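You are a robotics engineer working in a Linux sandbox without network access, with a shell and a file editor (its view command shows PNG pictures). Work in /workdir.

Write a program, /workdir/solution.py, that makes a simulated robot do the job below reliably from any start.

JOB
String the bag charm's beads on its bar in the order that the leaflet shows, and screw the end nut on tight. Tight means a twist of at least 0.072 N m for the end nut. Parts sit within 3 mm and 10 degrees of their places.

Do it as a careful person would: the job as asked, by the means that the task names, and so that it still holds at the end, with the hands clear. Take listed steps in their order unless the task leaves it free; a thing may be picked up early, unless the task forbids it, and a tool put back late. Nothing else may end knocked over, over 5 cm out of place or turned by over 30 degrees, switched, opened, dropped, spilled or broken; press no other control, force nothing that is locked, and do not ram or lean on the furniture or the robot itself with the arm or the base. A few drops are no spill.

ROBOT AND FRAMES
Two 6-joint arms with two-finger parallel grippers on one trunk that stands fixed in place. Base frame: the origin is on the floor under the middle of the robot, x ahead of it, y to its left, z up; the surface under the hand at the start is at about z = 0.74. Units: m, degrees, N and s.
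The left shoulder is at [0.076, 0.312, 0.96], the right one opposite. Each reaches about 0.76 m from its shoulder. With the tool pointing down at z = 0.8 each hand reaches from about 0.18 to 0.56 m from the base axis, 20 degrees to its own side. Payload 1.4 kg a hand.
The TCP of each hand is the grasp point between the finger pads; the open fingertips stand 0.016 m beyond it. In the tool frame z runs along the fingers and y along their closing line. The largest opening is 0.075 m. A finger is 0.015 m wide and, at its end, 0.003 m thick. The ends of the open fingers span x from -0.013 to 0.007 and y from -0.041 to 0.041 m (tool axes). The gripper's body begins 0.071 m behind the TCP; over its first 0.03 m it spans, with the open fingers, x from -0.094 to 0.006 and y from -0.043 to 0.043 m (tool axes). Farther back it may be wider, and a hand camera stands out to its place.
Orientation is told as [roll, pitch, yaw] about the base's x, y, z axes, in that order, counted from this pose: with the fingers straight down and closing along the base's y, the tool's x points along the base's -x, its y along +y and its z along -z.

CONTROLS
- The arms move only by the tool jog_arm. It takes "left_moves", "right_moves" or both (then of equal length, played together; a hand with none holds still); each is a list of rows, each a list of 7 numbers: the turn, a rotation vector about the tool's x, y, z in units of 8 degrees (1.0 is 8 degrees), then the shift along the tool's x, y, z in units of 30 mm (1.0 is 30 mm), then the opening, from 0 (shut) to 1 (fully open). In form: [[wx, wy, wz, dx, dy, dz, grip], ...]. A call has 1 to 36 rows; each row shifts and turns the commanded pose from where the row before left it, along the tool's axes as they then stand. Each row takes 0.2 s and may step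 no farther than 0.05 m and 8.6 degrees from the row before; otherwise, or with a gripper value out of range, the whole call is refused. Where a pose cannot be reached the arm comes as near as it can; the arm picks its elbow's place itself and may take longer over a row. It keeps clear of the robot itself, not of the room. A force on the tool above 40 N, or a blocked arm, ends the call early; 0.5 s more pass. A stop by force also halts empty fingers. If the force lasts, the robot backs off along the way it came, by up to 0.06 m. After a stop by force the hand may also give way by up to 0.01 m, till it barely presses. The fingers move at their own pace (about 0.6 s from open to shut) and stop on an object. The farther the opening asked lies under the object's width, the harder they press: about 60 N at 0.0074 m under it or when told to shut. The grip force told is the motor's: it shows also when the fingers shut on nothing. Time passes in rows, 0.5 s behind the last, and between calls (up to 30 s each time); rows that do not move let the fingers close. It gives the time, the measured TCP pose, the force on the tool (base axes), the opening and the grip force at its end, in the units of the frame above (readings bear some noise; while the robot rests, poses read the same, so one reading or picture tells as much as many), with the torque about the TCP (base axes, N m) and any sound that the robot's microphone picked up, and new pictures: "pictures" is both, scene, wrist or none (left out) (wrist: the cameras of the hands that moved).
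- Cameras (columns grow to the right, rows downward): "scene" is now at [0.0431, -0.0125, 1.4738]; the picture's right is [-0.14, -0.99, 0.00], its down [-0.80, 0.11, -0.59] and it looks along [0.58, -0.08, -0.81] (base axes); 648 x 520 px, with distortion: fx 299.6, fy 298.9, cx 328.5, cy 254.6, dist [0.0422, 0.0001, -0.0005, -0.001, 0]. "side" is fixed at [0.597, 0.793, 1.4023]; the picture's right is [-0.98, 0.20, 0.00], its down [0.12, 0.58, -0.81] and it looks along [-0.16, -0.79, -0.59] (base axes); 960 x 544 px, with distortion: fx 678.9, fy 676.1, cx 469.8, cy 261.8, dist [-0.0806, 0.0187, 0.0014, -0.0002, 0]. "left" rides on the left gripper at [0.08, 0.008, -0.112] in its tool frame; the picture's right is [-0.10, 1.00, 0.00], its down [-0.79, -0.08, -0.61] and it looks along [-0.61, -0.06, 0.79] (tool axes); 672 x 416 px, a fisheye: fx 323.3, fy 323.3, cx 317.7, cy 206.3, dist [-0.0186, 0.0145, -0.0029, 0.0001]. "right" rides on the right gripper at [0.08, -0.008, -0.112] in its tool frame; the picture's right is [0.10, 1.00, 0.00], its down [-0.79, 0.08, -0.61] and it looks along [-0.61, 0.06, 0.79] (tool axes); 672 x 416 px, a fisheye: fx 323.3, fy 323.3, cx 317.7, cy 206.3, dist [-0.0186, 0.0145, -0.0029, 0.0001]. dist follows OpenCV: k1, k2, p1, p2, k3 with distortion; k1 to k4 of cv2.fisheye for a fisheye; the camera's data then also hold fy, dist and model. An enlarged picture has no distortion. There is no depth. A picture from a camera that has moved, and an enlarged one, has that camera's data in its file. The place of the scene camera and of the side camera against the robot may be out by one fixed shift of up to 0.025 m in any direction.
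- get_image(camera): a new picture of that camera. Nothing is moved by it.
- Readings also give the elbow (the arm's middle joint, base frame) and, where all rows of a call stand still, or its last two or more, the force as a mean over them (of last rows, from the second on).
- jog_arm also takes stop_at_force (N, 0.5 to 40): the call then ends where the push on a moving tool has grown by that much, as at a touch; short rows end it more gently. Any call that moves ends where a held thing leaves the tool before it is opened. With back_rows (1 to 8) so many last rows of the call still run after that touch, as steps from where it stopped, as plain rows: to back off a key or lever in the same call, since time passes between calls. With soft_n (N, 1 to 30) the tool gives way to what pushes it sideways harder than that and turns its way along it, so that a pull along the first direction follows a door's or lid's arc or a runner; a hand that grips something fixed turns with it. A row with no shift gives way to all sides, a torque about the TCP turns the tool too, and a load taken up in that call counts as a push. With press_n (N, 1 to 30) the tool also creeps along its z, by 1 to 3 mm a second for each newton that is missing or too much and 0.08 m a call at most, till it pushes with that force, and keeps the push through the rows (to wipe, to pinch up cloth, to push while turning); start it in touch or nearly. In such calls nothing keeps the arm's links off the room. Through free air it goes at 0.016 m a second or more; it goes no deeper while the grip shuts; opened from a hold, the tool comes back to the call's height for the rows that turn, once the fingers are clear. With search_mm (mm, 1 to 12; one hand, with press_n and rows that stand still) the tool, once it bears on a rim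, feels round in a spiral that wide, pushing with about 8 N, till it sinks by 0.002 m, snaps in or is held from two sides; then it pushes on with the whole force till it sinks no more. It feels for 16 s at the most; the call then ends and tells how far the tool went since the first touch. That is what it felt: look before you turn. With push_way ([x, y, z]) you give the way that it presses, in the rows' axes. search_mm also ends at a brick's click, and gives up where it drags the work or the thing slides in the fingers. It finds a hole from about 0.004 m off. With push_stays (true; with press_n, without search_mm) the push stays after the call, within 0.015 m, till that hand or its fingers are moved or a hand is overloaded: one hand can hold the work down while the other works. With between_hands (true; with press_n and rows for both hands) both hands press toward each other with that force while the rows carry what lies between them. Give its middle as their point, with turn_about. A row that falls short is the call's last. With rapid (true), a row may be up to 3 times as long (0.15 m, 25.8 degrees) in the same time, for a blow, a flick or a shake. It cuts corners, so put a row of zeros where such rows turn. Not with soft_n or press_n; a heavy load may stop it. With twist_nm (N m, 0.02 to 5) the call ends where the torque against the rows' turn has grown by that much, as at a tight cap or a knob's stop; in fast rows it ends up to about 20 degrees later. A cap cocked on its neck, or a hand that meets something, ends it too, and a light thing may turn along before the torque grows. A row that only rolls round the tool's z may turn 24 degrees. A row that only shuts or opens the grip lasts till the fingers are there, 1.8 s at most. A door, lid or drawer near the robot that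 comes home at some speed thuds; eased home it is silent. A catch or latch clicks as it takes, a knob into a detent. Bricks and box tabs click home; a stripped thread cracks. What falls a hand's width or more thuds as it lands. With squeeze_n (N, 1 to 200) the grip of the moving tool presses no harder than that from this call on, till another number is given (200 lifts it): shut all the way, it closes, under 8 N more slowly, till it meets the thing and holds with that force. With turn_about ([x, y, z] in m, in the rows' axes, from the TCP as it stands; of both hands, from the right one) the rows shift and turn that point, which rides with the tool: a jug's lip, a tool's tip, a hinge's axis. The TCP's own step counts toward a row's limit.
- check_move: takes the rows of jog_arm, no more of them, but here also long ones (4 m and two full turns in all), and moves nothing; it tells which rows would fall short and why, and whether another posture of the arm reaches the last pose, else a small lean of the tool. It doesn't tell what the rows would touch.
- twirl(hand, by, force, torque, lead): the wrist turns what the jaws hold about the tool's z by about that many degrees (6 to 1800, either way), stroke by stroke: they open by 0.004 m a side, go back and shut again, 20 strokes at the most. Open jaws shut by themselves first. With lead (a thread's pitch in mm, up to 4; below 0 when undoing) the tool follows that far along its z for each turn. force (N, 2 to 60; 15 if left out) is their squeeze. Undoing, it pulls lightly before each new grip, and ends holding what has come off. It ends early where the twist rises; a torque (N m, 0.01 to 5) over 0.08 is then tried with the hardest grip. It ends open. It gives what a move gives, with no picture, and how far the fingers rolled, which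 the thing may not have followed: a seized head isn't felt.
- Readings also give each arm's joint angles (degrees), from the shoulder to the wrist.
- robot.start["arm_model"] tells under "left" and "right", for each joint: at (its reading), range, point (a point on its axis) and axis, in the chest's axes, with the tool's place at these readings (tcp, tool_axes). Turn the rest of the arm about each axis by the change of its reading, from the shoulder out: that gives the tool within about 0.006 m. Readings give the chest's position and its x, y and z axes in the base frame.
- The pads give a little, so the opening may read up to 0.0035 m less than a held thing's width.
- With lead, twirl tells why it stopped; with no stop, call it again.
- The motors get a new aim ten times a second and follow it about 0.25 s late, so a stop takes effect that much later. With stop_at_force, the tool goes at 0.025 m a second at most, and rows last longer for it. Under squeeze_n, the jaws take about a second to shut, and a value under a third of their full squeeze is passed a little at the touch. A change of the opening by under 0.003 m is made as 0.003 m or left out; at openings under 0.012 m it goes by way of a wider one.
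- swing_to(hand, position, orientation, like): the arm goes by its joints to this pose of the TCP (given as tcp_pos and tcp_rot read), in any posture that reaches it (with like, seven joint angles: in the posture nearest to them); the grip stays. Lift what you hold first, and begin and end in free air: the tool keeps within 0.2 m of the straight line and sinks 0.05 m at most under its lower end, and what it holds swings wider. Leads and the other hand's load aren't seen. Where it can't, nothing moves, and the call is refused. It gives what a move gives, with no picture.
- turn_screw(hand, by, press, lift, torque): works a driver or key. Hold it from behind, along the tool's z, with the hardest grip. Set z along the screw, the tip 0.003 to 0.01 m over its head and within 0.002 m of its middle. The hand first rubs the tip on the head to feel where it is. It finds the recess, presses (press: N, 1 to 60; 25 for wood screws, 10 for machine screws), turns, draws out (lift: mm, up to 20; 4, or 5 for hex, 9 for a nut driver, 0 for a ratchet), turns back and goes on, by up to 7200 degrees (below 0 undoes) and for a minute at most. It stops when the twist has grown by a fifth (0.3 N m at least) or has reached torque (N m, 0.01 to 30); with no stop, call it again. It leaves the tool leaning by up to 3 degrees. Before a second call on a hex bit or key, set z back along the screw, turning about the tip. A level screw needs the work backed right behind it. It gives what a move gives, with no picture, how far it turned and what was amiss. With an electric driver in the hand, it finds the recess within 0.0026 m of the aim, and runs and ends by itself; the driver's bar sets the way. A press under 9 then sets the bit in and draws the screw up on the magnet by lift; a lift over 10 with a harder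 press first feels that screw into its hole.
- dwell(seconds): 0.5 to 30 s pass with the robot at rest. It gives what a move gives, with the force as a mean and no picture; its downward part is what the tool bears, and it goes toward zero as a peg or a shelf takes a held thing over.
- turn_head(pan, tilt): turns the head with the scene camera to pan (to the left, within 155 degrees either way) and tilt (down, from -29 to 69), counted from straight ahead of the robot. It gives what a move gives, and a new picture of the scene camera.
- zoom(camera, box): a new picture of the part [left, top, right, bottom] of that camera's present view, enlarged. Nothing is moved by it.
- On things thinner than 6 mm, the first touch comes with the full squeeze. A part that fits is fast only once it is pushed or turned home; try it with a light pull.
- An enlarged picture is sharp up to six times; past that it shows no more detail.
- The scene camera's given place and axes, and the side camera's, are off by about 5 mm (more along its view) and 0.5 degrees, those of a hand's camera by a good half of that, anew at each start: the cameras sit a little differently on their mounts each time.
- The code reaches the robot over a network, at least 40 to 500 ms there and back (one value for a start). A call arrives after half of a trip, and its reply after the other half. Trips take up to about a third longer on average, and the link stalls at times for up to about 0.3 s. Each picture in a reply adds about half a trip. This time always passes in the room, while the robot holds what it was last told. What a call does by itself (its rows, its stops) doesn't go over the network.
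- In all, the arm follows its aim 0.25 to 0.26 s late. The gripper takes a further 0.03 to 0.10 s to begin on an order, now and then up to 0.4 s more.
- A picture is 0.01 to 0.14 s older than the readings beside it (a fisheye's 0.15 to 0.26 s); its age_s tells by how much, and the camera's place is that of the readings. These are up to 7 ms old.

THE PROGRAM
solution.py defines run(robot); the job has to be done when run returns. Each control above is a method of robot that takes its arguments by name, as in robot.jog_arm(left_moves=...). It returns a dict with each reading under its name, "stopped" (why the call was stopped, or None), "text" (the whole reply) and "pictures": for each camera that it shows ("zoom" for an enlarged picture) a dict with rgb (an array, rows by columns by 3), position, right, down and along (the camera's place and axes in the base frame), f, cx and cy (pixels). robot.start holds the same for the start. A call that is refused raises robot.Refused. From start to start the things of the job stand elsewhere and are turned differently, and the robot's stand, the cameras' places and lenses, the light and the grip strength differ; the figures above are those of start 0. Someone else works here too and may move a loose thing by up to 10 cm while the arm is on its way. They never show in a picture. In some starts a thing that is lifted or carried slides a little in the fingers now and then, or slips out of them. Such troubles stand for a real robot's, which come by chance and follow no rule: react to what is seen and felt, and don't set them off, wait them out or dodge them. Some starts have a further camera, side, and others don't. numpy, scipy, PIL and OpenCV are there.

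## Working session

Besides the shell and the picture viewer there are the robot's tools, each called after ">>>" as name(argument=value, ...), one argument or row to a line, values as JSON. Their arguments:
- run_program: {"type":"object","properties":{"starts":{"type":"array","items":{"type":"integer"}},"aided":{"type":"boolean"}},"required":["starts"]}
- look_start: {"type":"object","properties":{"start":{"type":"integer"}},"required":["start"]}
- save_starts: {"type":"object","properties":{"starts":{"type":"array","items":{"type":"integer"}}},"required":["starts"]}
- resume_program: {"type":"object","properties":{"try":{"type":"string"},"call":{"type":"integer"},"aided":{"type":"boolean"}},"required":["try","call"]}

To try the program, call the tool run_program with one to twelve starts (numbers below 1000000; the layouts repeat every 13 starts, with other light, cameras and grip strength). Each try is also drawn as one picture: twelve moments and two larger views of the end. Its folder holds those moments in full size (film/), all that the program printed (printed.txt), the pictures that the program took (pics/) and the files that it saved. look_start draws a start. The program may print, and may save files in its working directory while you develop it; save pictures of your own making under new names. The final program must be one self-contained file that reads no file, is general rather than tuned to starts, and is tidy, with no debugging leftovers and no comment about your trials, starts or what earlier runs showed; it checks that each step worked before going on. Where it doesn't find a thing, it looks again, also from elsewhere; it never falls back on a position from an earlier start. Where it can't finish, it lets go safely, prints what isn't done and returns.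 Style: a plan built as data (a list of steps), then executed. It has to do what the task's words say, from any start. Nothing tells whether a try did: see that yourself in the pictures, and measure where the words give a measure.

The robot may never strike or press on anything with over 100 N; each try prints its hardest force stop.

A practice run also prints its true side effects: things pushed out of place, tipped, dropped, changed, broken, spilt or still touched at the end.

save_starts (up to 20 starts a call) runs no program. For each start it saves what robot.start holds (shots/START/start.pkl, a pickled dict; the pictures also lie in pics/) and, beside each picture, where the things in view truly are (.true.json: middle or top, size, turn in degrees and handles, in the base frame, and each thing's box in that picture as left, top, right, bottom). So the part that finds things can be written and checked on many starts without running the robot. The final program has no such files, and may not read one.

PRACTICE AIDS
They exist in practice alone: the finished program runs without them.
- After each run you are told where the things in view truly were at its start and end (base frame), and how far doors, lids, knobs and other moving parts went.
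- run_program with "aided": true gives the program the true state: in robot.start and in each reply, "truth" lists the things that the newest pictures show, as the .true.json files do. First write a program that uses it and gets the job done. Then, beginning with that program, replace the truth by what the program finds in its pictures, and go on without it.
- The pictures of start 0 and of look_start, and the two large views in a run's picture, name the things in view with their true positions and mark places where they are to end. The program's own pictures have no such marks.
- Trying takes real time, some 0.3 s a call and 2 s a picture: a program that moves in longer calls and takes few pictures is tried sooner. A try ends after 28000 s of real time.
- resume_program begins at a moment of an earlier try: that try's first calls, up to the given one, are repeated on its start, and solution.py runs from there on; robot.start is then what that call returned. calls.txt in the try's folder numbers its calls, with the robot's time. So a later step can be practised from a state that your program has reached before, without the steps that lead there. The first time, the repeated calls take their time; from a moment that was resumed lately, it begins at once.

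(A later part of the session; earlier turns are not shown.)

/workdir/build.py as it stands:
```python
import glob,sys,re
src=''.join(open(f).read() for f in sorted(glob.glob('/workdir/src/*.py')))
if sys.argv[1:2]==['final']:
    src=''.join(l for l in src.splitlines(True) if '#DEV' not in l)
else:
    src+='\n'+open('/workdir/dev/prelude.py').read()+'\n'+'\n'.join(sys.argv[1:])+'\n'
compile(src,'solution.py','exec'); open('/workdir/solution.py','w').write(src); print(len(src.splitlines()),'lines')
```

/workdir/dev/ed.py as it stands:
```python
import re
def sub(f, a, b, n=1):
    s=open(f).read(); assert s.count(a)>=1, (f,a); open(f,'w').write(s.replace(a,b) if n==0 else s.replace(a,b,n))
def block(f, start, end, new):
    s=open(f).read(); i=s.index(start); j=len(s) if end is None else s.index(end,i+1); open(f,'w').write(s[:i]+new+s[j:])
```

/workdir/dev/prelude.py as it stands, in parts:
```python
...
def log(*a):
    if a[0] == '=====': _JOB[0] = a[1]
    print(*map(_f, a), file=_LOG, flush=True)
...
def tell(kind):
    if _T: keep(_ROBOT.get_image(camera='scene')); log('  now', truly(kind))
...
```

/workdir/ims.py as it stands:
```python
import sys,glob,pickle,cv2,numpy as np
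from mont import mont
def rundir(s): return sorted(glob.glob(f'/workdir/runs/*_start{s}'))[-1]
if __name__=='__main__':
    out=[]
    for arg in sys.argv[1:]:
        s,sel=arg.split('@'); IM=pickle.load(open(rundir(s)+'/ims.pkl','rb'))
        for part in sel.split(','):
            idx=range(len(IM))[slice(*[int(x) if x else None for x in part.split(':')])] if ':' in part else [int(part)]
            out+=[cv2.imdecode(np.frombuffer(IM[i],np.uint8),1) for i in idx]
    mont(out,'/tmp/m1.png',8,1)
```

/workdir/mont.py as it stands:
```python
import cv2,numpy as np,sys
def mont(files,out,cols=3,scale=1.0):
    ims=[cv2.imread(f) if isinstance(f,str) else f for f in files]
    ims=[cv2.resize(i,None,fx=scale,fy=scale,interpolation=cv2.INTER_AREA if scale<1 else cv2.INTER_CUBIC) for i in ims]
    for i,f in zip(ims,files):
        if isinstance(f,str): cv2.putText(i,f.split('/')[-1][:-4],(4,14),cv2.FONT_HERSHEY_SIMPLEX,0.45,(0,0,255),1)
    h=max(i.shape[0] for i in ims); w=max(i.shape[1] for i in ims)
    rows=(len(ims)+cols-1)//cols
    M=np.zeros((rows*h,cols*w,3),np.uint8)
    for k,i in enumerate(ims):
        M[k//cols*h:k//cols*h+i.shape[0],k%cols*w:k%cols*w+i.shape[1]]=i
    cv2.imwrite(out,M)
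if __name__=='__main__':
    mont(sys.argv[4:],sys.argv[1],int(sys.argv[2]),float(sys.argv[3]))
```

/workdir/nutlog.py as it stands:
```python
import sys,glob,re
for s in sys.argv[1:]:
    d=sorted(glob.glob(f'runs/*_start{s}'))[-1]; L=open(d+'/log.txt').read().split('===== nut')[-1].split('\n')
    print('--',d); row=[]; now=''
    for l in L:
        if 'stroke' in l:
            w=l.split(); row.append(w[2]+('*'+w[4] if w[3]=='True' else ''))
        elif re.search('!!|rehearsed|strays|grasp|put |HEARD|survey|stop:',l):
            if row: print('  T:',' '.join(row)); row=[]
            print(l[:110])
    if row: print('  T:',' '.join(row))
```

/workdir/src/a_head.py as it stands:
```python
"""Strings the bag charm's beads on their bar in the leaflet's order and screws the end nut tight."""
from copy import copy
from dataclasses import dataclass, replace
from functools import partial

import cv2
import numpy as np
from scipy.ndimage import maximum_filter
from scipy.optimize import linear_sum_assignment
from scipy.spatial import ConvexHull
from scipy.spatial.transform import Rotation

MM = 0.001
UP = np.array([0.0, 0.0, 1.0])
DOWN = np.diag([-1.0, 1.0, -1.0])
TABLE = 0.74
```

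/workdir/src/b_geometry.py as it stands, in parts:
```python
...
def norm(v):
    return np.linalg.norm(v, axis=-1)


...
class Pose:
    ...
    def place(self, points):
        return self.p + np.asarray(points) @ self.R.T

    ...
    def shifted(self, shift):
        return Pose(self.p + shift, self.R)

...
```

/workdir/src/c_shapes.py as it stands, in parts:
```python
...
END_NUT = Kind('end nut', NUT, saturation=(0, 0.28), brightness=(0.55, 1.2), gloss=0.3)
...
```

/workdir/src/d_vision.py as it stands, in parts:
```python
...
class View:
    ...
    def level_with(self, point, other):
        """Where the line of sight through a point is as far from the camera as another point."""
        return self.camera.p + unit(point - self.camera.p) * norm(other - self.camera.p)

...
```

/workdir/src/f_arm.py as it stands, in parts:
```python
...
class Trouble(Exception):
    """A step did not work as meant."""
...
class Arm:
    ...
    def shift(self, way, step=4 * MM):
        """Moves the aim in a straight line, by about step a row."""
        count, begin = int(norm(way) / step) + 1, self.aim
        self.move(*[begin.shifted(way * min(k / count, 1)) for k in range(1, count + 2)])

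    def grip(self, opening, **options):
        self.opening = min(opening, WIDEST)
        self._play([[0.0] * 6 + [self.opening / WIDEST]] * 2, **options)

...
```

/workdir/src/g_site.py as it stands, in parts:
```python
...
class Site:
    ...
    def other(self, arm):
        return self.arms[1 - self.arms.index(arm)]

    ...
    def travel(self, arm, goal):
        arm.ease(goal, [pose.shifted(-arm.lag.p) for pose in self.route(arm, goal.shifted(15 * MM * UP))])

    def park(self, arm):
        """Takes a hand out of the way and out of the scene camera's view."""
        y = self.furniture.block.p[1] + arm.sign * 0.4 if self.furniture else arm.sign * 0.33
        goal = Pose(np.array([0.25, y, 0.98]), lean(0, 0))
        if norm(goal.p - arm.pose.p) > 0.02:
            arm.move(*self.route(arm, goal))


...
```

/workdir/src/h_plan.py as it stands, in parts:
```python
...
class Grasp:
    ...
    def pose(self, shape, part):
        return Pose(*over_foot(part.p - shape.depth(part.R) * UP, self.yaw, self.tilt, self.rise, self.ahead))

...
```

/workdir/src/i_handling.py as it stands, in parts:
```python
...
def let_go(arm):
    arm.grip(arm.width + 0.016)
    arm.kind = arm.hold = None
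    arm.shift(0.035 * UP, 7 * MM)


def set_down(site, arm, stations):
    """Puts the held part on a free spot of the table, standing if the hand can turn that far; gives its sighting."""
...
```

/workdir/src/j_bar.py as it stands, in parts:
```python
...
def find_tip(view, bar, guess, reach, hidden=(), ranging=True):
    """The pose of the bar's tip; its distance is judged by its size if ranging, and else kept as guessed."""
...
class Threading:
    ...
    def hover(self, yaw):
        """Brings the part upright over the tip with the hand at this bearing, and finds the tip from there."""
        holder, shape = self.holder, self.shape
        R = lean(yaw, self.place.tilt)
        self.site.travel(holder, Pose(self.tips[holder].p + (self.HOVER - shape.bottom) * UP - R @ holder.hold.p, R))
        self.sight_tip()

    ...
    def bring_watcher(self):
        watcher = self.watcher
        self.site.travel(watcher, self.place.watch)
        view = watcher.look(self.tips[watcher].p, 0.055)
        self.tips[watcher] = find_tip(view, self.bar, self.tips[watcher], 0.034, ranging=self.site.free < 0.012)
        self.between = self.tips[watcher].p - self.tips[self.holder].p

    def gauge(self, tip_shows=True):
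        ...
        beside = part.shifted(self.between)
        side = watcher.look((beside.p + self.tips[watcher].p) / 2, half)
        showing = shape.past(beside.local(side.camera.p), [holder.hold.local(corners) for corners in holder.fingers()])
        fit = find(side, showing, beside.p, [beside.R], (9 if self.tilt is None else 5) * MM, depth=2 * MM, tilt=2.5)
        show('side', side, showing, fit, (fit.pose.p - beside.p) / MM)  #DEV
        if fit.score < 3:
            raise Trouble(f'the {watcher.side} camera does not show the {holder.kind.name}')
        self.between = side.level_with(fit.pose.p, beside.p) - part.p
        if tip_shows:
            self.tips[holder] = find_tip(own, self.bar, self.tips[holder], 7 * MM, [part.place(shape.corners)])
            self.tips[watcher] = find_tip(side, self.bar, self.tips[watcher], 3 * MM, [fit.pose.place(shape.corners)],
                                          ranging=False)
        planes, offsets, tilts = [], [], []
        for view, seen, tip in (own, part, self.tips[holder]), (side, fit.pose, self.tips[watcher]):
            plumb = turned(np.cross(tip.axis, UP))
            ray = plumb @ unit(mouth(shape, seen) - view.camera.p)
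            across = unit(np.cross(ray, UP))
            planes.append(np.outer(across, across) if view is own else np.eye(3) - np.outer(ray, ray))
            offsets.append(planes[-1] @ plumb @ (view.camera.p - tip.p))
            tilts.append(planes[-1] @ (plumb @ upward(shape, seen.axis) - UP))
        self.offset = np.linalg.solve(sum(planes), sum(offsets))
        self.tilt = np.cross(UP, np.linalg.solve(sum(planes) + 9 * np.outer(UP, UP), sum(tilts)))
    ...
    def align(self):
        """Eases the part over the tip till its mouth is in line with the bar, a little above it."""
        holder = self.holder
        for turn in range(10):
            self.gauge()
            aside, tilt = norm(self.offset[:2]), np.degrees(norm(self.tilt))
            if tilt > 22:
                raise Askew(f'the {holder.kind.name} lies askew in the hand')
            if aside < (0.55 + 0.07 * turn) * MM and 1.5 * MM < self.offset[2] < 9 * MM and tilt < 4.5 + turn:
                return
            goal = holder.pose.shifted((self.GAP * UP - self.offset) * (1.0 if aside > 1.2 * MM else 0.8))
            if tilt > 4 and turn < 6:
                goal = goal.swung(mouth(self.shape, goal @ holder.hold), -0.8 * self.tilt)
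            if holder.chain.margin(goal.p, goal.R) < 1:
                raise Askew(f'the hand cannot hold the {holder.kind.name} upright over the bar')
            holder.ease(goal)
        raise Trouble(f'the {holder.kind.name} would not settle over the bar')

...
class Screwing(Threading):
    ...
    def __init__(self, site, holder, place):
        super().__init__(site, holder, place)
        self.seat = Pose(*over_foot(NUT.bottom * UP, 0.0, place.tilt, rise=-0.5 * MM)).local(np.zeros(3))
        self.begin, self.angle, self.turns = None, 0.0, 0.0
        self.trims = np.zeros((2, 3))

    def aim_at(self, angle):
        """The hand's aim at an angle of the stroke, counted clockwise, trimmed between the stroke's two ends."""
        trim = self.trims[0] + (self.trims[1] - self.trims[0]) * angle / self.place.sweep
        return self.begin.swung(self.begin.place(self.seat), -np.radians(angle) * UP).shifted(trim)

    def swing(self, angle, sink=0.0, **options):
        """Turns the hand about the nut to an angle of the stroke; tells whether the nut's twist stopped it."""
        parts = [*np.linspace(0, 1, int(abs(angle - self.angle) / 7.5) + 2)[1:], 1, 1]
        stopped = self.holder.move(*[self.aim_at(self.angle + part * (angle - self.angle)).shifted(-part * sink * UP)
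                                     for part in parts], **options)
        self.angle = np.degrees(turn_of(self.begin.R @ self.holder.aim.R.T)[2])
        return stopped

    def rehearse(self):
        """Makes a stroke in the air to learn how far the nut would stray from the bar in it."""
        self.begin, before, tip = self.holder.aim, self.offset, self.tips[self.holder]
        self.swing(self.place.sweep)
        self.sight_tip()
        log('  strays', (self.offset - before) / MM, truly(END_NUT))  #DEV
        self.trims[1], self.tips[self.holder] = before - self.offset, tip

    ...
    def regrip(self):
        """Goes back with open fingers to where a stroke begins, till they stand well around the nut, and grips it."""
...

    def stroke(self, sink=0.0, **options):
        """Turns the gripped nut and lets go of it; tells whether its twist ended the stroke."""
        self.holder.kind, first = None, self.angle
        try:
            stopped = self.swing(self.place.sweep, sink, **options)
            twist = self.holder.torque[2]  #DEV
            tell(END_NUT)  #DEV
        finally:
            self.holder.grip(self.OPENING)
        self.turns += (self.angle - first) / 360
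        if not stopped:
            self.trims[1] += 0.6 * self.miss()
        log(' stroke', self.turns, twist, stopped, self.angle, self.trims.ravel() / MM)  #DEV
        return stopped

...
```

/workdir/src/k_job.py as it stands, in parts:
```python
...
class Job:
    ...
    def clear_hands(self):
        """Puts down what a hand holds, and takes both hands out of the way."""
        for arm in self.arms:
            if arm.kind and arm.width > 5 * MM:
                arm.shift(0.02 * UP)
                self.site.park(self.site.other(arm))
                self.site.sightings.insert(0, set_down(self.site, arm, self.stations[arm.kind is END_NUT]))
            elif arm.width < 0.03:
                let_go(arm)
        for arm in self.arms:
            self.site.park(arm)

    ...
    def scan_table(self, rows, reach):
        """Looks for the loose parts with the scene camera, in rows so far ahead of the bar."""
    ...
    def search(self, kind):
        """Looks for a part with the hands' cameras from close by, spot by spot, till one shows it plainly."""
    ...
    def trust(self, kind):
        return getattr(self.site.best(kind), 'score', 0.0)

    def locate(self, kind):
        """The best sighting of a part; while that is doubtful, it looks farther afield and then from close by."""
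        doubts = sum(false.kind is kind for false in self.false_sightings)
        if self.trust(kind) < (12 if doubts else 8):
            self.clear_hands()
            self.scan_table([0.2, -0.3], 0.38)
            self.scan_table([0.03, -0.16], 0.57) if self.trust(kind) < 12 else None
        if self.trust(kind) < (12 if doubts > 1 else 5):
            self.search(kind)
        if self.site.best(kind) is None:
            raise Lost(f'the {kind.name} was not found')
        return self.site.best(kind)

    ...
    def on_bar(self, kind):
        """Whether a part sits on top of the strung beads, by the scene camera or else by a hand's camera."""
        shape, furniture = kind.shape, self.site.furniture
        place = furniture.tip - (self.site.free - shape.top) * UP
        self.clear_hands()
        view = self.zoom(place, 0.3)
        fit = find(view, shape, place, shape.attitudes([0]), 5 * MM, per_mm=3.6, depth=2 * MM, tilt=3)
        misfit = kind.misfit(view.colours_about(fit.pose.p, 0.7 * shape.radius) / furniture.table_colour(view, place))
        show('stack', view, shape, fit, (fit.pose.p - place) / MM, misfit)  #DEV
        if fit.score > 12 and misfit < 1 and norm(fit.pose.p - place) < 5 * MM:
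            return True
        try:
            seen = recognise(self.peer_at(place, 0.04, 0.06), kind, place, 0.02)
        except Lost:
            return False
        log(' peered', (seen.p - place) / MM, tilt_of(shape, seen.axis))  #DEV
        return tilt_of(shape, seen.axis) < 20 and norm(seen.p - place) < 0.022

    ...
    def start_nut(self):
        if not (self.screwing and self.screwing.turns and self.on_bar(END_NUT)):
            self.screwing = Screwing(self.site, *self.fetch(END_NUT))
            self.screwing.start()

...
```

```bash
cd /workdir && cat > /tmp/e2.py <<'EOF'
exec(open('/workdir/dev/ed.py').read())
sub('src/j_bar.py','''        if tip_shows:
            self.tips[holder] = find_tip(own, self.bar, self.tips[holder], 7 * MM, [part.place(shape.corners)])
            self.tips[watcher] = find_tip(side, self.bar, self.tips[watcher], 3 * MM, [fit.pose.place(shape.corners)],
                                          ranging=False)
''','''        if tip_shows:
            for arm, view, seen, reach in (holder, own, part, 7 * MM), (watcher, side, fit.pose, 3 * MM):
                with suppress(Trouble):
                    self.tips[arm] = find_tip(view, self.bar, self.tips[arm], reach, [seen.place(shape.corners)],
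                                              ranging=arm is holder)
''')
sub('src/a_head.py','from copy import copy','from contextlib import suppress\nfrom copy import copy')
sub('src/j_bar.py','''            if aside < (0.55 + 0.07 * turn) * MM and 1.5 * MM < self.offset[2] < 9 * MM and tilt < 4.5 + turn:
                return
''','''            in_line = aside < (0.55 + 0.07 * turn) * MM and self.offset[2] < 9 * MM and tilt < 4.5 + turn
            if in_line or aside < 1.7 * MM and self.offset[2] < -1.0 * MM:
                return
''')
block('src/j_bar.py','    def stroke(',None,'''    def stroke(self, angle, sink=0.0, **options):
        """Turns the gripped nut and lets go of it; tells whether its twist ended the stroke."""
        first = self.angle
        try:
            stopped = self.swing(angle, sink, **options)
            self.twists.append(self.holder.torque[2])
            tell(END_NUT)  #DEV
        finally:
            self.holder.grip(self.OPENING)
        self.turns += (self.angle - first) / 360
        miss = self.miss()
        if angle == self.place.sweep and not stopped:
            self.trims[1] += 0.6 * miss
        log(' stroke', self.turns, self.twists[-1], stopped, self.angle, self.trims.ravel() / MM)  #DEV
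        return stopped

    def start(self):
        """Sets the nut on the tip and gives it its first turn with a light push.

        The thread catches as soon as the nut is down, and lifting the nut then would lift the bar out of the block.
        """
        holder = self.holder
        self.hover(self.place.yaw)
        self.rehearse()
        self.hover(self.place.yaw)
        self.bring_watcher()
        self.align()
        holder.kind = holder.hold = None
        holder.shift(-(self.offset[2] + 5 * MM) * UP, 1.2 * MM)
        self.begin, self.angle = holder.aim, 0.0
        self.site.park(self.watcher)
        self.stroke(self.place.sweep, 1.5 * MM)
        while self.turns < 0.8:
            self.regrip()
            self.stroke(self.place.sweep, 1.5 * MM)

    def come_back(self):
        """Brings the open fingers down around the nut again if they have left it."""
        holder = self.holder
        if norm(holder.aim.p - self.aim_at(self.angle).p) > 0.02:
            holder.opening, self.angle = self.OPENING, 0.0
            self.site.travel(holder, self.aim_at(0).shifted(0.04 * UP))
            holder.shift(self.aim_at(0).p - holder.aim.p)

    def tighten(self):
        """Turns the nut till its twist stops a stroke, and then till a short stroke holds the full twist against it."""
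        self.come_back()
        for _ in range(self.STROKES):
            self.regrip()
            if self.stroke(self.place.sweep, twist_nm=self.TWIST):
                self.regrip()
                self.stroke(self.LEAD_IN + 30)
                if self.twists[-1] - np.median(self.twists) > self.TWIST and self.turns > self.LEAST_TURNS:
                    return let_go(self.holder)
        raise Trouble('the end nut does not get tight')
''')
sub('src/j_bar.py',"        self.trims = np.zeros((2, 3))\n","        self.trims, self.twists = np.zeros((2, 3)), []\n")
block('src/k_job.py','''        for arm in self.arms:
            if arm.kind and''','''        for arm in self.arms:
            self.site.park''','''        for arm in self.arms:
            if arm.kind:
                arm.shift(0.02 * UP)
            if arm.kind and arm.width > 5 * MM:
                self.site.park(self.site.other(arm))
                self.site.sightings.insert(0, set_down(self.site, arm, self.stations[arm.kind is END_NUT]))
            elif arm.opening == 0 or arm.pose.p[2] < 0.9:
                let_go(arm)
''')
sub('src/k_job.py','''            self.scan_table([0.03, -0.16], 0.57) if self.trust(kind) < 12 else None
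''','')
sub('src/k_job.py','''self.scan_table([0.2, -0.3], 0.38)''','''self.scan_table([0.18, 0.0, -0.15, -0.3], 0.475)''')
sub('src/k_job.py','''fit.score > 12 and misfit < 1 and norm(fit.pose.p - place) < 5 * MM''','''fit.score > 9 and misfit < 0.7 and norm(view.level_with(fit.pose.p, place) - place) < 4 * MM''')
sub('src/k_job.py','self.screwing and self.screwing.turns and','self.screwing and self.screwing.holder.kind is None and')
sub('src/i_handling.py','arm.grip(arm.width + 0.016)','arm.grip(arm.opening or arm.width + 0.016)')
open('rep.py','w').write('''import sys,glob,re
for s in sys.argv[1:]:
    d=sorted(glob.glob(f'runs/*_start{s}'))[-1]; txt=open(d+'/log.txt').read(); out=[]
    for sec in txt.split('===== ')[5:]:
        n=sec[:2]; g=len(re.findall('gauge',sec)); p=len(re.findall('  put ',sec)); m=len(re.findall('  miss ',sec))
        if n in('ti','ta'): continue
        out.append(f"{n}:m{m}g{g}"+'P'*p+'!'*sec.count('!!')+'v'*sec.count('peered')+'H'*sec.count('HEARD'))
    S=re.findall(r' stroke (\\S+) (\\S+) (\\S+) (\\S+)',txt)
    print(s,' '.join(out),'|',len(S),S and S[-1][0],' '.join(b+'*'*(c=='True') for a,b,c,e in S[-4:]),'stops',sum(c=='True' for a,b,c,e in S),re.findall(r'tight route \\S+',txt)[:3] or '')
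''')
EOF
python /tmp/e2.py && python build.py
```

```text
1845 lines
```

>>> run_program(
  starts=[1,2,4,5,6,8,9,10,11,12],
  aided=true,
)

```text
start 1: the program ran to its end; ended at 1352 s after 833 calls; force stops 0; side effects: none; picture: runs/022_start1/film.png
truly, at the start (base frame, m): gold spacer bead middle [0.542, 0.15, 0.757], turned 75.0 degrees; teal round bead middle [0.624, -0.177, 0.749], turned -33.0 degrees; white hexagon bead middle [0.592, -0.086, 0.749], turned 101.0 degrees; pink melon bead middle [0.525, 0.25, 0.762], turned 155.0 degrees; yellow cube bead middle [0.474, 0.27, 0.76], turned 86.0 degrees; purple round bead middle [0.577, 0.136, 0.76], turned -70.0 degrees; black spacer bead middle [0.469, -0.185, 0.747], turned 91.0 degrees; end nut middle [0.487, -0.021, 0.748], turned -117.0 degrees; green hexagon bead middle [0.498, 0.154, 0.759], turned -90.0 degrees; bead board middle [0.529, -0.143, 0.749], turned -80.0 degrees; red round bead middle [0.553, -0.114, 0.76], turned -80.0 degrees; bead board middle [0.526, 0.204, 0.749], turned -90.0 degrees; charm bar middle [0.55, 0.055, 0.819], turned -90.0 degrees; beading block middle [0.55, 0.055, 0.756], turned -90.0 degrees
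truly, at the end (base frame, m): gold spacer bead middle [0.55, 0.055, 0.781], turned 63.0 degrees; teal round bead middle [0.55, 0.055, 0.794], turned 63.0 degrees; white hexagon bead middle [0.55, 0.055, 0.81], turned 60.0 degrees; pink melon bead middle [0.55, 0.055, 0.828], turned 128.0 degrees; yellow cube bead middle [0.551, 0.055, 0.847], turned 107.0 degrees; purple round bead middle [0.55, 0.055, 0.863], turned -93.0 degrees; black spacer bead middle [0.55, 0.055, 0.877], turned 70.0 degrees; end nut middle [0.55, 0.055, 0.89], turned 137.0 degrees; bead board middle [0.53, -0.143, 0.749], turned -80.0 degrees; bead board middle [0.526, 0.204, 0.749], turned -90.0 degrees; red round bead middle [0.553, -0.114, 0.76], turned -80.0 degrees; green hexagon bead middle [0.498, 0.154, 0.759], turned -90.0 degrees
Trying to string the gold spacer bead: the right camera does not show the gold spacer bead.
Trying to string the teal round bead: the teal round bead is not where it was seen.
Trying to screw the end nut tight: the fingers would not settle around the end nut.
The charm is finished.

start 2: the program ran to its end; ended at 1103 s after 664 calls; force stops 0; side effects: none; picture: runs/022_start2/film.png
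truly, at the start (base frame, m): gold spacer bead middle [0.552, 0.285, 0.757], turned 126.0 degrees; teal round bead middle [0.427, 0.01, 0.748], turned 35.0 degrees; white hexagon bead middle [0.556, -0.174, 0.747], turned -42.0 degrees; pink melon bead middle [0.583, 0.327, 0.762], turned 2.0 degrees; yellow cube bead middle [0.555, 0.222, 0.76], turned 40.0 degrees; purple round bead middle [0.468, 0.225, 0.748], turned -147.0 degrees; black spacer bead middle [0.511, 0.042, 0.745], turned 87.0 degrees; end nut middle [0.643, -0.067, 0.748], turned -97.0 degrees; green hexagon bead middle [0.511, 0.227, 0.759], turned -93.0 degrees; bead board middle [0.542, 0.275, 0.749], turned -93.0 degrees; charm bar middle [0.55, 0.105, 0.819], turned -90.0 degrees; beading block middle [0.55, 0.105, 0.756], turned -90.0 degrees; bead board middle [0.54, -0.065, 0.749], turned -90.0 degrees; red round bead middle [0.568, -0.04, 0.76], turned -90.0 degrees
truly, at the end (base frame, m): gold spacer bead middle [0.55, 0.105, 0.781], turned 74.0 degrees; teal round bead middle [0.55, 0.105, 0.794], turned 29.0 degrees; white hexagon bead middle [0.55, 0.105, 0.81], turned -15.0 degrees; pink melon bead middle [0.55, 0.105, 0.828], turned -60.0 degrees; yellow cube bead middle [0.55, 0.104, 0.847], turned -4.0 degrees; purple round bead middle [0.55, 0.105, 0.863], turned -179.0 degrees; black spacer bead middle [0.55, 0.105, 0.877], turned -12.0 degrees; end nut middle [0.55, 0.105, 0.89], turned -1.0 degrees; bead board middle [0.54, -0.065, 0.749], turned -90.0 degrees; bead board middle [0.542, 0.275, 0.749], turned -93.0 degrees; green hexagon bead middle [0.511, 0.227, 0.759], turned -93.0 degrees
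The charm is finished.

start 4: the program ran to its end; ended at 1623 s after 920 calls; force stops 0; side effects: none; picture: runs/022_start4/film.png
truly, at the start (base frame, m): gold spacer bead middle [0.597, 0.261, 0.747], turned -171.0 degrees; teal round bead middle [0.626, -0.115, 0.749], turned 118.0 degrees; white hexagon bead middle [0.503, 0.051, 0.759], turned 29.0 degrees; pink melon bead middle [0.525, 0.341, 0.762], turned -32.0 degrees; yellow cube bead middle [0.59, 0.327, 0.76], turned -180.0 degrees; purple round bead middle [0.584, 0.414, 0.76], turned -174.0 degrees; black spacer bead middle [0.471, -0.031, 0.745], turned 2.0 degrees; end nut middle [0.468, -0.097, 0.748], turned 150.0 degrees; bead board middle [0.535, 0.338, 0.749], turned -82.0 degrees; green hexagon bead middle [0.514, 0.285, 0.759], turned -82.0 degrees
truly, at the end (base frame, m): gold spacer bead middle [0.55, 0.155, 0.781], turned 130.0 degrees; teal round bead middle [0.55, 0.155, 0.794], turned 175.0 degrees; white hexagon bead middle [0.55, 0.155, 0.81], turned -48.0 degrees; pink melon bead middle [0.55, 0.155, 0.828], turned -94.0 degrees; yellow cube bead middle [0.551, 0.155, 0.847], turned 62.0 degrees; purple round bead middle [0.55, 0.155, 0.863], turned 76.0 degrees; black spacer bead middle [0.55, 0.155, 0.877], turned 149.0 degrees; end nut middle [0.55, 0.155, 0.891], turned 124.0 degrees; bead board middle [0.532, 0.338, 0.749], turned -84.0 degrees; green hexagon bead middle [0.51, 0.286, 0.759], turned -83.0 degrees; bead board middle [0.541, -0.013, 0.749], turned -91.0 degrees
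Trying to string the purple round bead: the purple round bead would not settle over the bar.
Trying to screw the end nut tight: the fingers would not settle around the end nut.
Trying to screw the end nut tight: the fingers would not settle around the end nut.
Trying to screw the end nut tight: the fingers would not settle around the end nut.
Trying to screw the end nut tight: the fingers would not settle around the end nut.
Not done: screw the end nut tight.

start 5: the program ran to its end; ended at 1265 s after 770 calls; force stops 0; side effects: none; picture: runs/022_start5/film.png
truly, at the start (base frame, m): gold spacer bead middle [0.485, 0.196, 0.757], turned 14.0 degrees; teal round bead middle [0.49, -0.222, 0.76], turned -9.0 degrees; white hexagon bead middle [0.505, -0.076, 0.759], turned 61.0 degrees; pink melon bead middle [0.592, 0.187, 0.762], turned -70.0 degrees; yellow cube bead middle [0.567, 0.28, 0.748], turned -1.0 degrees; purple round bead middle [0.415, 0.145, 0.749], turned 25.0 degrees; black spacer bead middle [0.482, -0.17, 0.757], turned -174.0 degrees; end nut middle [0.597, -0.247, 0.749], turned -107.0 degrees
truly, at the end (base frame, m): gold spacer bead middle [0.55, 0.005, 0.781], turned -10.0 degrees; teal round bead middle [0.55, 0.006, 0.794], turned -6.0 degrees; white hexagon bead middle [0.55, 0.006, 0.81], turned 38.0 degrees; pink melon bead middle [0.55, 0.006, 0.828], turned -94.0 degrees; yellow cube bead middle [0.551, 0.006, 0.847], turned 11.0 degrees; purple round bead middle [0.55, 0.006, 0.863], turned 71.0 degrees; black spacer bead middle [0.55, 0.006, 0.877], turned -177.0 degrees; end nut middle [0.55, 0.005, 0.89], turned -32.0 degrees; bead board middle [0.544, 0.176, 0.749], turned -90.0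 degrees; green hexagon bead middle [0.515, 0.126, 0.759], turned -90.0 degrees
Trying to string the purple round bead: the purple round bead is not where it was seen.
Trying to string the purple round bead: the left camera does not show the purple round bead.
The charm is finished.

start 6: the program ran to its end; ended at 1218 s after 695 calls; force stops 0; side effects: none; picture: runs/022_start6/film.png
truly, at the start (base frame, m): gold spacer bead middle [0.53, 0.233, 0.757], turned -130.0 degrees; teal round bead middle [0.523, -0.306, 0.749], turned 95.0 degrees; white hexagon bead middle [0.489, -0.186, 0.759], turned 80.0 degrees; pink melon bead middle [0.523, 0.165, 0.762], turned 73.0 degrees; yellow cube bead middle [0.467, 0.085, 0.748], turned -102.0 degrees; purple round bead middle [0.617, 0.306, 0.749], turned 48.0 degrees; black spacer bead middle [0.499, -0.087, 0.757], turned -7.0 degrees; end nut middle [0.579, -0.09, 0.76], turned 115.0 degrees; bead board middle [0.531, -0.166, 0.749], turned -92.0 degrees; red round bead middle [0.56, -0.142, 0.76], turned -92.0 degrees; charm bar middle [0.55, 0.005, 0.819], turned -90.0 degrees; beading block middle [0.55, 0.005, 0.756], turned -90.0 degrees; green hexagon bead middle [0.51, 0.121, 0.759], turned -91.0 degrees
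truly, at the end (base frame, m): gold spacer bead middle [0.55, 0.005, 0.781], turned -150.0 degrees; teal round bead middle [0.55, 0.005, 0.794], turned 41.0 degrees; white hexagon bead middle [0.551, 0.005, 0.81], turned 112.0 degrees; pink melon bead middle [0.551, 0.005, 0.828], turned 67.0 degrees; yellow cube bead middle [0.551, 0.005, 0.847], turned -118.0 degrees; purple round bead middle [0.551, 0.005, 0.863], turned -102.0 degrees; black spacer bead middle [0.551, 0.005, 0.877], turned -24.0 degrees; end nut middle [0.55, 0.005, 0.89], turned 146.0 degrees; bead board middle [0.531, -0.166, 0.749], turned -92.0 degrees; bead board middle [0.538, 0.171, 0.749], turned -91.0 degrees; green hexagon bead middle [0.51, 0.122, 0.759], turned -91.0 degrees
Trying to start the end nut: the left camera does not show the end nut.
The charm is finished.

start 8: the program ran to its end; ended at 1256 s after 724 calls; force stops 0; side effects: none; picture: runs/022_start8/film.png
truly, at the start (base frame, m): gold spacer bead middle [0.458, 0.173, 0.745], turned -71.0 degrees; teal round bead middle [0.492, -0.092, 0.76], turned -34.0 degrees; white hexagon bead middle [0.633, -0.19, 0.747], turned -59.0 degrees; pink melon bead middle [0.57, 0.182, 0.762], turned -90.0 degrees; yellow cube bead middle [0.458, 0.099, 0.748], turned 106.0 degrees; purple round bead middle [0.609, 0.263, 0.749], turned -77.0 degrees; black spacer bead middle [0.539, -0.255, 0.745], turned -58.0 degrees; end nut middle [0.531, -0.087, 0.76], turned -15.0 degrees; bead board middle [0.54, -0.165, 0.749], turned -90.0 degrees; charm bar middle [0.55, 0.005, 0.819], turned -90.0 degrees; red round bead middle [0.568, -0.14, 0.76], turned -90.0 degrees; beading block middle [0.55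, 0.005, 0.756], turned -90.0 degrees; green hexagon bead middle [0.514, 0.107, 0.759], turned -90.0 degrees; bead board middle [0.542, 0.157, 0.749], turned -90.0 degrees
truly, at the end (base frame, m): gold spacer bead middle [0.55, 0.005, 0.781], turned -106.0 degrees; teal round bead middle [0.55, 0.005, 0.794], turned -29.0 degrees; white hexagon bead middle [0.55, 0.005, 0.81], turned -61.0 degrees; pink melon bead middle [0.55, 0.005, 0.828], turned -109.0 degrees; yellow cube bead middle [0.55, 0.005, 0.847], turned -167.0 degrees; purple round bead middle [0.55, 0.005, 0.863], turned 179.0 degrees; black spacer bead middle [0.55, 0.005, 0.877], turned -136.0 degrees; end nut middle [0.55, 0.005, 0.89], turned -14.0 degrees; bead board middle [0.54, -0.165, 0.749], turned -90.0 degrees; bead board middle [0.541, 0.158, 0.749], turned -89.0 degrees; green hexagon bead middle [0.513, 0.108, 0.759], turned -89.0 degrees
Trying to string the yellow cube bead: the yellow cube bead is not where it was seen.
The charm is finished.

start 9: the program ran to its end; ended at 1113 s after 715 calls; force stops 0; side effects: none; picture: runs/022_start9/film.png
truly, at the start (base frame, m): gold spacer bead middle [0.547, 0.186, 0.757], turned 6.0 degrees; teal round bead middle [0.556, -0.075, 0.748], turned 15.0 degrees; white hexagon bead middle [0.522, -0.242, 0.759], turned 18.0 degrees; pink melon bead middle [0.588, 0.113, 0.762], turned 179.0 degrees; yellow cube bead middle [0.578, 0.237, 0.76], turned 48.0 degrees; purple round bead middle [0.501, 0.246, 0.76], turned -15.0 degrees; black spacer bead middle [0.449, -0.16, 0.745], turned -90.0 degrees; end nut middle [0.571, -0.233, 0.76], turned 78.0 degrees
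truly, at the end (base frame, m): gold spacer bead middle [0.551, 0.005, 0.781], turned -7.0 degrees; teal round bead middle [0.55, 0.005, 0.794], turned -57.0 degrees; white hexagon bead middle [0.55, 0.005, 0.81], turned 36.0 degrees; pink melon bead middle [0.55, 0.005, 0.828], turned 171.0 degrees; yellow cube bead middle [0.55, 0.007, 0.847], turned 18.0 degrees; purple round bead middle [0.55, 0.006, 0.863], turned -27.0 degrees; black spacer bead middle [0.55, 0.006, 0.877], turned -49.0 degrees; end nut middle [0.55, 0.005, 0.89], turned 104.0 degrees; green hexagon bead middle [0.513, 0.117, 0.759], turned -95.0 degrees; bead board middle [0.545, 0.164, 0.749], turned -95.0 degrees; bead board middle [0.54, -0.165, 0.749], turned -90.0 degrees
Trying to string the purple round bead: the right camera does not show the purple round bead.
The charm is finished.

start 10: the program ran to its end; ended at 2003 s after 1234 calls; force stops 0; side effects: none; picture: runs/022_start10/film.png
truly, at the start (base frame, m): gold spacer bead middle [0.568, 0.232, 0.757], turned 132.0 degrees; teal round bead middle [0.503, -0.102, 0.76], turned 97.0 degrees; white hexagon bead middle [0.486, -0.209, 0.747], turned -43.0 degrees; pink melon bead middle [0.57, 0.144, 0.762], turned -39.0 degrees; yellow cube bead middle [0.553, 0.195, 0.76], turned -90.0 degrees; purple round bead middle [0.635, 0.286, 0.749], turned -121.0 degrees; black spacer bead middle [0.502, -0.025, 0.745], turned -92.0 degrees; end nut middle [0.561, -0.243, 0.748], turned 175.0 degrees
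truly, at the end (base frame, m): gold spacer bead middle [0.55, 0.055, 0.781], turned 89.0 degrees; teal round bead middle [0.55, 0.055, 0.794], turned 119.0 degrees; white hexagon bead middle [0.549, 0.055, 0.81], turned -72.0 degrees; pink melon bead middle [0.55, 0.055, 0.828], turned -60.0 degrees; yellow cube bead middle [0.549, 0.055, 0.847], turned -76.0 degrees; purple round bead middle [0.55, 0.055, 0.863], turned -142.0 degrees; black spacer bead middle [0.55, 0.055, 0.877], turned -35.0 degrees; end nut middle [0.55, 0.055, 0.89], turned 129.0 degrees; bead board middle [0.54, -0.115, 0.749], turned -90.0 degrees; bead board middle [0.525, 0.221, 0.749], turned -90.0 degrees; green hexagon bead middle [0.496, 0.171, 0.759], turned -90.0 degrees
Trying to string the gold spacer bead: the right camera does not show the gold spacer bead.
Trying to string the purple round bead: the hand cannot hold the purple round bead upright over the bar.
Trying to string the black spacer bead: the black spacer bead is not where it was seen.
Trying to start the end nut: the fingers could not get down around the end nut.
Trying to start the end nut: the fingers could not get down around the end nut.
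Trying to start the end nut: the right camera does not show the end nut.
Trying to start the end nut: the end nut would not settle over the bar.
Trying to start the end nut: the right camera does not show the end nut.
Trying to start the end nut: the right camera does not show the end nut.
Trying to screw the end nut tight: the fingers would not settle around the end nut.
The charm is finished.

start 11: the program ran to its end; ended at 1008 s after 604 calls; force stops 0; side effects: none; picture: runs/022_start11/film.png
truly, at the start (base frame, m): gold spacer bead middle [0.469, 0.26, 0.747], turned -96.0 degrees; teal round bead middle [0.508, -0.137, 0.76], turned -87.0 degrees; white hexagon bead middle [0.59, 0.014, 0.759], turned -170.0 degrees; pink melon bead middle [0.563, 0.357, 0.762], turned 47.0 degrees; yellow cube bead middle [0.568, 0.295, 0.76], turned 17.0 degrees; purple round bead middle [0.571, 0.179, 0.749], turned -146.0 degrees; black spacer bead middle [0.514, -0.08, 0.757], turned -79.0 degrees; end nut middle [0.53, -0.025, 0.76], turned 39.0 degrees; green hexagon bead middle [0.511, 0.242, 0.759], turned -94.0 degrees; bead board middle [0.543, 0.29, 0.749], turned -94.0 degrees; charm bar middle [0.55, 0.105, 0.819], turned -90.0 degrees; beading block middle [0.55, 0.105, 0.756], turned -90.0 degrees
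truly, at the end (base frame, m): gold spacer bead middle [0.55, 0.105, 0.781], turned -124.0 degrees; teal round bead middle [0.55, 0.105, 0.794], turned -71.0 degrees; white hexagon bead middle [0.55, 0.105, 0.81], turned 167.0 degrees; pink melon bead middle [0.55, 0.105, 0.828], turned 11.0 degrees; yellow cube bead middle [0.549, 0.105, 0.847], turned -94.0 degrees; purple round bead middle [0.55, 0.105, 0.863], turned -110.0 degrees; black spacer bead middle [0.55, 0.105, 0.877], turned -81.0 degrees; end nut middle [0.55, 0.105, 0.89], turned 53.0 degrees; green hexagon bead middle [0.511, 0.242, 0.759], turned -94.0 degrees; bead board middle [0.543, 0.29, 0.749], turned -94.0 degrees; bead board middle [0.54, -0.065, 0.749], turned -90.0 degrees
The charm is finished.

start 12: the program ran to its end; ended at 1379 s after 726 calls; force stops 0; side effects: none; picture: runs/022_start12/film.png
truly, at the start (base frame, m): gold spacer bead middle [0.54, 0.121, 0.757], turned 176.0 degrees; teal round bead middle [0.419, -0.111, 0.749], turned -88.0 degrees; white hexagon bead middle [0.463, -0.316, 0.747], turned -118.0 degrees; pink melon bead middle [0.559, 0.169, 0.762], turned -157.0 degrees; yellow cube bead middle [0.614, 0.057, 0.748], turned 102.0 degrees; purple round bead middle [0.445, 0.187, 0.748], turned 138.0 degrees; black spacer bead middle [0.548, -0.135, 0.757], turned -52.0 degrees; end nut middle [0.536, -0.179, 0.76], turned 37.0 degrees; bead board middle [0.541, -0.207, 0.749], turned -94.0 degrees; red round bead middle [0.571, -0.184, 0.76], turned -94.0 degrees; charm bar middle [0.55, -0.045, 0.819], turned -90.0 degrees; beading block middle [0.55, -0.045, 0.756], turned -90.0 degrees; green hexagon bead middle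 [0.514, 0.076, 0.759], turned -92.0 degrees
truly, at the end (base frame, m): gold spacer bead middle [0.55, -0.045, 0.781], turned 163.0 degrees; teal round bead middle [0.55, -0.045, 0.794], turned -128.0 degrees; white hexagon bead middle [0.55, -0.046, 0.81], turned -70.0 degrees; pink melon bead middle [0.55, -0.046, 0.828], turned -177.0 degrees; yellow cube bead middle [0.55, -0.046, 0.847], turned -121.0 degrees; purple round bead middle [0.55, -0.046, 0.863], turned 97.0 degrees; black spacer bead middle [0.55, -0.045, 0.877], turned -106.0 degrees; end nut middle [0.55, -0.045, 0.89], turned 57.0 degrees; bead board middle [0.543, 0.125, 0.749], turned -92.0 degrees; green hexagon bead middle [0.513, 0.076, 0.759], turned -92.0 degrees; bead board middle [0.541, -0.209, 0.749], turned -94.0 degrees
Trying to string the yellow cube bead: the right camera does not show the yellow cube bead.
Trying to start the end nut: the left camera does not show the end nut.
The charm is finished.
```

```bash
cd /workdir && python rep.py 1 2 4 5 6 8 9 10 11 12; grep -B9 -m1 "!! the fingers would not settle" runs/022_start4/log.txt | cut -c1-100;  grep -B7 "!! the fingers would not settle" runs/022_start1/log.txt runs/022_start10/log.txt -h | cut -c1-100; grep -E "grasp|strays" runs/022_start4/log.txt | tail -2
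```

```text
1 go:m2g5P!H te:m2g6P! wh:m3g7PP pi:m1g5 ye:m1g6 pu:m1g6 bl:m2g5P nu:m4g3PP | 28 6.17 0.03 0.03 -0.01* 0.18 stops 1 
2 go:m1g6H te:m1g10 wh:m2g10P pi:m1g5 ye:m2g4 pu:m1g6 bl:m1g5 nu:m3g3P | 28 6.19 0.06 0.03 -0.05* 0.2 stops 1 
4 go:m3g12PPH te:m4g6PPP wh:m1g6 pi:m1g9 ye:m1g5 pu:m2g21P! bl:m1g10 nu:m3g2P | 23 5.26 0.02 0.04 0.06 0.07 stops 0 
5 go:m1g8 te:m1g6 wh:m1g11 pi:m1g4 ye:m2g6P pu:m3g14PP!! bl:m1g10 nu:m1g8 | 32 6.21 0.05 0.08 -0.03* 0.2 stops 1 
6 go:m1g7 te:m2g6PH wh:m1g7 pi:m1g5 ye:m1g6 pu:m2g5P bl:m1g6 nu:m2g8P!v | 32 6.18 0.01 0.05 -0.01* 0.14 stops 1 
8 go:m1g7 te:m2g6 wh:m1g8 pi:m1g9 ye:m2g5P! pu:m3g6PP bl:m1g5 nu:m1g5 | 34 6.32 0.05* 0.12 -0.07* 0.23 stops 2 
9 go:m1g21H te:m1g7 wh:m1g13 pi:m1g8 ye:m1g7 pu:m3g10P! bl:m1g11 nu:m1g4 | 28 6.19 0.07 0.02 -0.03* 0.16 stops 1 
10 go:m2g6P! te:m1g7 wh:m1g9 pi:m2g5 ye:m1g8 pu:m5g9PPP! bl:m1g5! nu:m14g17PPPPPP!!!!!!v | 28 6.07 0.02 0.1 -0.08* 0.21 stops 1 
11 go:m2g8PH te:m1g7v wh:m1g8 pi:m1g4 ye:m1g6 pu:m2g4P bl:m1g5 nu:m1g4 | 28 6.14 0.03 0.04 -0.02* 0.19 stops 1 ['tight route -1.18']
12 go:m1g4 te:m3g4PP wh:m1g4 pi:m1g5 ye:m3g5PP! pu:m1g4 bl:m1g11 nu:m2g6P! | 28 6.18 0.02 0.01 -0.02* 0.22 stops 1 
   393 nut 28/0.57 [-2.3 -0.4  1.7] T[550, 155, 893]|0
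  now T[556, 156, 894]|3
   394 nut 34/0.67 [ 0.1  0.6 -1.2] T[550, 155, 893]|0
 stroke 1.62 0.02 False 90.03 [ 0.4 -0.1  6.5 -3.  -1.6  1.6]
   395 nut 29/0.56 [ 6.5 -1.4 -5.4] T[550, 155, 893]|0
   396 nut 31/0.60 [-6.   1.4  4.4] T[550, 155, 893]|0
   397 nut 30/0.60 [-3.3 -0.3  0.6] T[550, 155, 893]|0
   398 nut 30/0.59 [ 9.9 -1.2 -3.4] T[550, 155, 893]|0
   399 nut 28/0.57 [-6.2  0.4  2.3] T[550, 155, 893]|0
!! the fingers would not settle around the end nut
   277 nut 34/0.66 [ 1.2 -0.6 -0.2] T[550, 55, 894]|0
 stroke 1.16 0.04 False 90.02 [ 3.5  0.9  6.2  0.8 -4.   0.5]
   278 nut 30/0.62 [-2.8  0.7 -0.1] T[550, 55, 894]|0
   279 nut 25/0.55 [ 7.3 -1.1  0.3] T[550, 55, 894]|0
   280 nut 29/0.62 [-4.8  1.  -0.4] T[550, 55, 894]|0
   281 nut 28/0.57 [ 5.8 -0.5 -1.2] T[550, 55, 894]|0
   282 nut 29/0.63 [-5.4  0.4  0.2] T[550, 55, 894]|0
!! the fingers would not settle around the end nut
--
   492 nut 35/0.70 [-0.3  1.  -0.8] T[550, 55, 893]|0
 stroke 2.3 0.01 False 89.95 [2.9 1.4 2.9 0.5 3.5 4.2]
   493 nut 34/0.67 [ 7.7 -2.3 -2.4] T[550, 55, 893]|0
   494 nut 28/0.57 [-5.8  1.3  2.1] T[550, 55, 893]|0
   495 nut 35/0.68 [ 5.9 -0.5 -2.9] T[550, 55, 893]|0
   496 nut 31/0.62 [-5.2 -0.2  4.5] T[550, 55, 893]|0
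   497 nut 32/0.66 [ 5.5 -0.1 -1.9] T[550, 55, 893]|0
!! the fingers would not settle around the end nut
 grasp left -48 40 0 0 -1.46 True
  strays [ 1.8  2.  -1.5] T[559, 150, 915]|1
```

```bash
cd /workdir && g(){ awk "/===== $2/,/===== $3/" runs/022_start$1/log.txt | grep -E "gauge|!!|grasp" | sed 's/  gauge//; s/  */ /g' | cut -c1-70 | head -$4 | paste - - ; echo; }; g 9 gold teal 23; g 4 purple black 16; g 9 white pink 15
```

```text
 grasp left -12 40 0 0 0.41 True	 grasp left -12 40 0 0 -1.25 True
 [ 5.3 -3.4 7.2] [0.6 1.6] T[555, 2, 902]|2	 [ 0.7 -0.9 6.2] [0.3 1.6] T[550, 5, 901]|2
 [0.5 0.7 4.2] [-0.4 0.8] T[550, 6, 899]|2	 [-0.7 -1.5 4. ] [-0.4 1.4] T[549, 4, 898]|2
 [0.5 0.8 5.5] [-1. 0.9] T[550, 6, 900]|2	 [0.2 0.2 4.7] [-1.4 1. ] T[550, 6, 899]|2
 [ 0.2 -0.7 -0.5] [-1.8 0.5] T[550, 6, 893]|1	 [ 0.8 0.3 10.2] [-2.4 0.8] T[550, 6, 904]|1
 [-0.3 -0.8 7.8] [-3.2 0.9] T[549, 5, 901]|1	 [-0.6 -1.3 6.3] [-4. 0.7] T[549, 4, 899]|1
 [1.1 0.7 5.7] [-2.1 -0. ] T[551, 6, 899]|3	 [0. 1.7 3.5] [-1.9 0.1] T[549, 7, 897]|3
 [-0.5 0.1 2.9] [-2.6 0. ] T[549, 5, 896]|4	 [-0.1 -0.3 -1. ] [-2.8 -0.2] T[550, 5, 892]|4
 [ 1.6 -0.7 16. ] [-2.6 -0.7] T[551, 4, 907]|3	 [-1.4 -0.9 7.8] [-3.3 -0.9] T[548, 4, 899]|3
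 [ 0.7 -0.5 5.3] [-3.8 -1.2] T[550, 5, 898]|3	 [-0.5 -1.5 3.3] [-4.6 -1. ] T[549, 4, 895]|3
 [-0.1 0.3 7.3] [-0.6 0. ] T[550, 5, 900]|7	 [ 0.4 0.1 -4.4] [-1.5 -0.8] T[550, 6, 889]|7
 [ 0.6 0.4 -9.6] [-1.9 -1. ] T[550, 6, 885]|7	

 grasp left 12 40 0 0 0.04 True	 grasp left 12 40 0 0 -1.46 True
 [ 7.5 -7.3 16.1] [-3.8 4.5] T[558, 149, 914]|6	 [ 1.9 -4.6 14.6] [0.1 0.8] T[550, 156, 908]|2
 [-1.9 1.2 2.8] [-1. 0.5] T[547, 161, 896]|2	 [0.5 4.6 2.7] [1.1 0.6] T[551, 160, 899]|2
 [-1.3 -0.9 5.5] [0.5 0.8] T[549, 154, 903]|2	 [ 1. -0.3 5.7] [0.6 0.6] T[551, 155, 903]|2
 [ 2.1 -5.5 7.2] [-0.1 0.6] T[551, 155, 901]|2	 [-2.9 6.1 -1.1] [-1.2 0.2] T[547, 161, 896]|3
 [ 2.7 -5.7 10.5] [0.3 0.9] T[551, 155, 904]|2	 [0.6 1.8 6.8] [ 0.3 -0.4] T[549, 162, 900]|2
!! the purple round bead would not settle over the bar	 grasp left -12 40 0 0 0.04 True
 grasp left -12 40 0 0 -1.46 True	 [ 7.4 -7. 17.1] [0.6 4.3] T[558, 148, 914]|5

 grasp right -12 40 0 0 0.18 True	 grasp right -12 40 0 0 -1.31 True
 [ 3.1 -27.2 10.1] [-0. 0.8] T[553, -21, 903]|2	 [-1.3 -0.6 0.3] [-1.7 0.8] T[548, 5, 897]|2
 [1.7 1.2 5.2] [-2. 1.2] T[551, 6, 902]|2	 [ 0.5 -0.7 5.4] [-1.3 0.9] T[550, 5, 901]|2
 [-0.3 -0.2 6.6] [-1.8 0.4] T[549, 5, 903]|2	 [ 0.1 -0.4 -2.8] [-1.5 0.5] T[550, 5, 894]|2
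 [ 1.7 0.8 -5.6] [-1.4 0.2] T[551, 6, 891]|1	 [-0.4 -1.4 1.9] [-1.3 0.7] T[549, 4, 898]|2
 [0.2 0.9 5.6] [-1.2 0.3] T[550, 6, 902]|2	 [-1.2 0.2 1.6] [-1.5 1. ] T[548, 6, 898]|2
 [ 0.2 -0.4 5.9] [-1.3 0.8] T[550, 5, 902]|2	 [ 1.3 -0.8 -2.1] [-1.3 0.5] T[551, 4, 894]|2
 [ 0.7 -1. -11. ] [-1.6 0.8] T[550, 4, 885]|2	
```

```bash
cd /workdir && cat > bad.py <<'EOF'
import sys,glob,re,os
pat=sys.argv[1]; tags=sys.argv[2].split(','); n=int(sys.argv[3]); args=[]
for s in sys.argv[4:]:
    L=open(sorted(glob.glob(f'runs/*_start{s}'))[-1]+'/log.txt').read().split('\n')
    for i,l in enumerate(L):
        if l.startswith('!!') and re.search(pat,l):
            idx=[x.split()[0] for x in L[:i] if re.match(r'   \d+ ',x) and x.split()[1] in tags][-n:]
            args.append(f"{s}@{','.join(idx)}"); print(s,idx,l[3:60])
os.system('python ims.py '+' '.join(args))
EOF
python bad.py "camera does not show" side,hold 3 1 5 6 9 10 12
```

```text
1 ['6', '9', '10'] the right camera does not show the gold spacer bead
5 ['216', '219', '220'] the left camera does not show the purple round bead
6 ['231', '234', '235'] the left camera does not show the end nut
9 ['262', '263', '264'] the right camera does not show the purple round bead
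10 ['7', '10', '11'] the right camera does not show the gold spacer bead
10 ['322', '325', '326'] the right camera does not show the end nut
10 ['407', '410', '411'] the right camera does not show the end nut
10 ['430', '433', '434'] the right camera does not show the end nut
12 ['110', '113', '114'] the right camera does not show the yellow cube bead
12 ['229', '232', '233'] the left camera does not show the end nut
```

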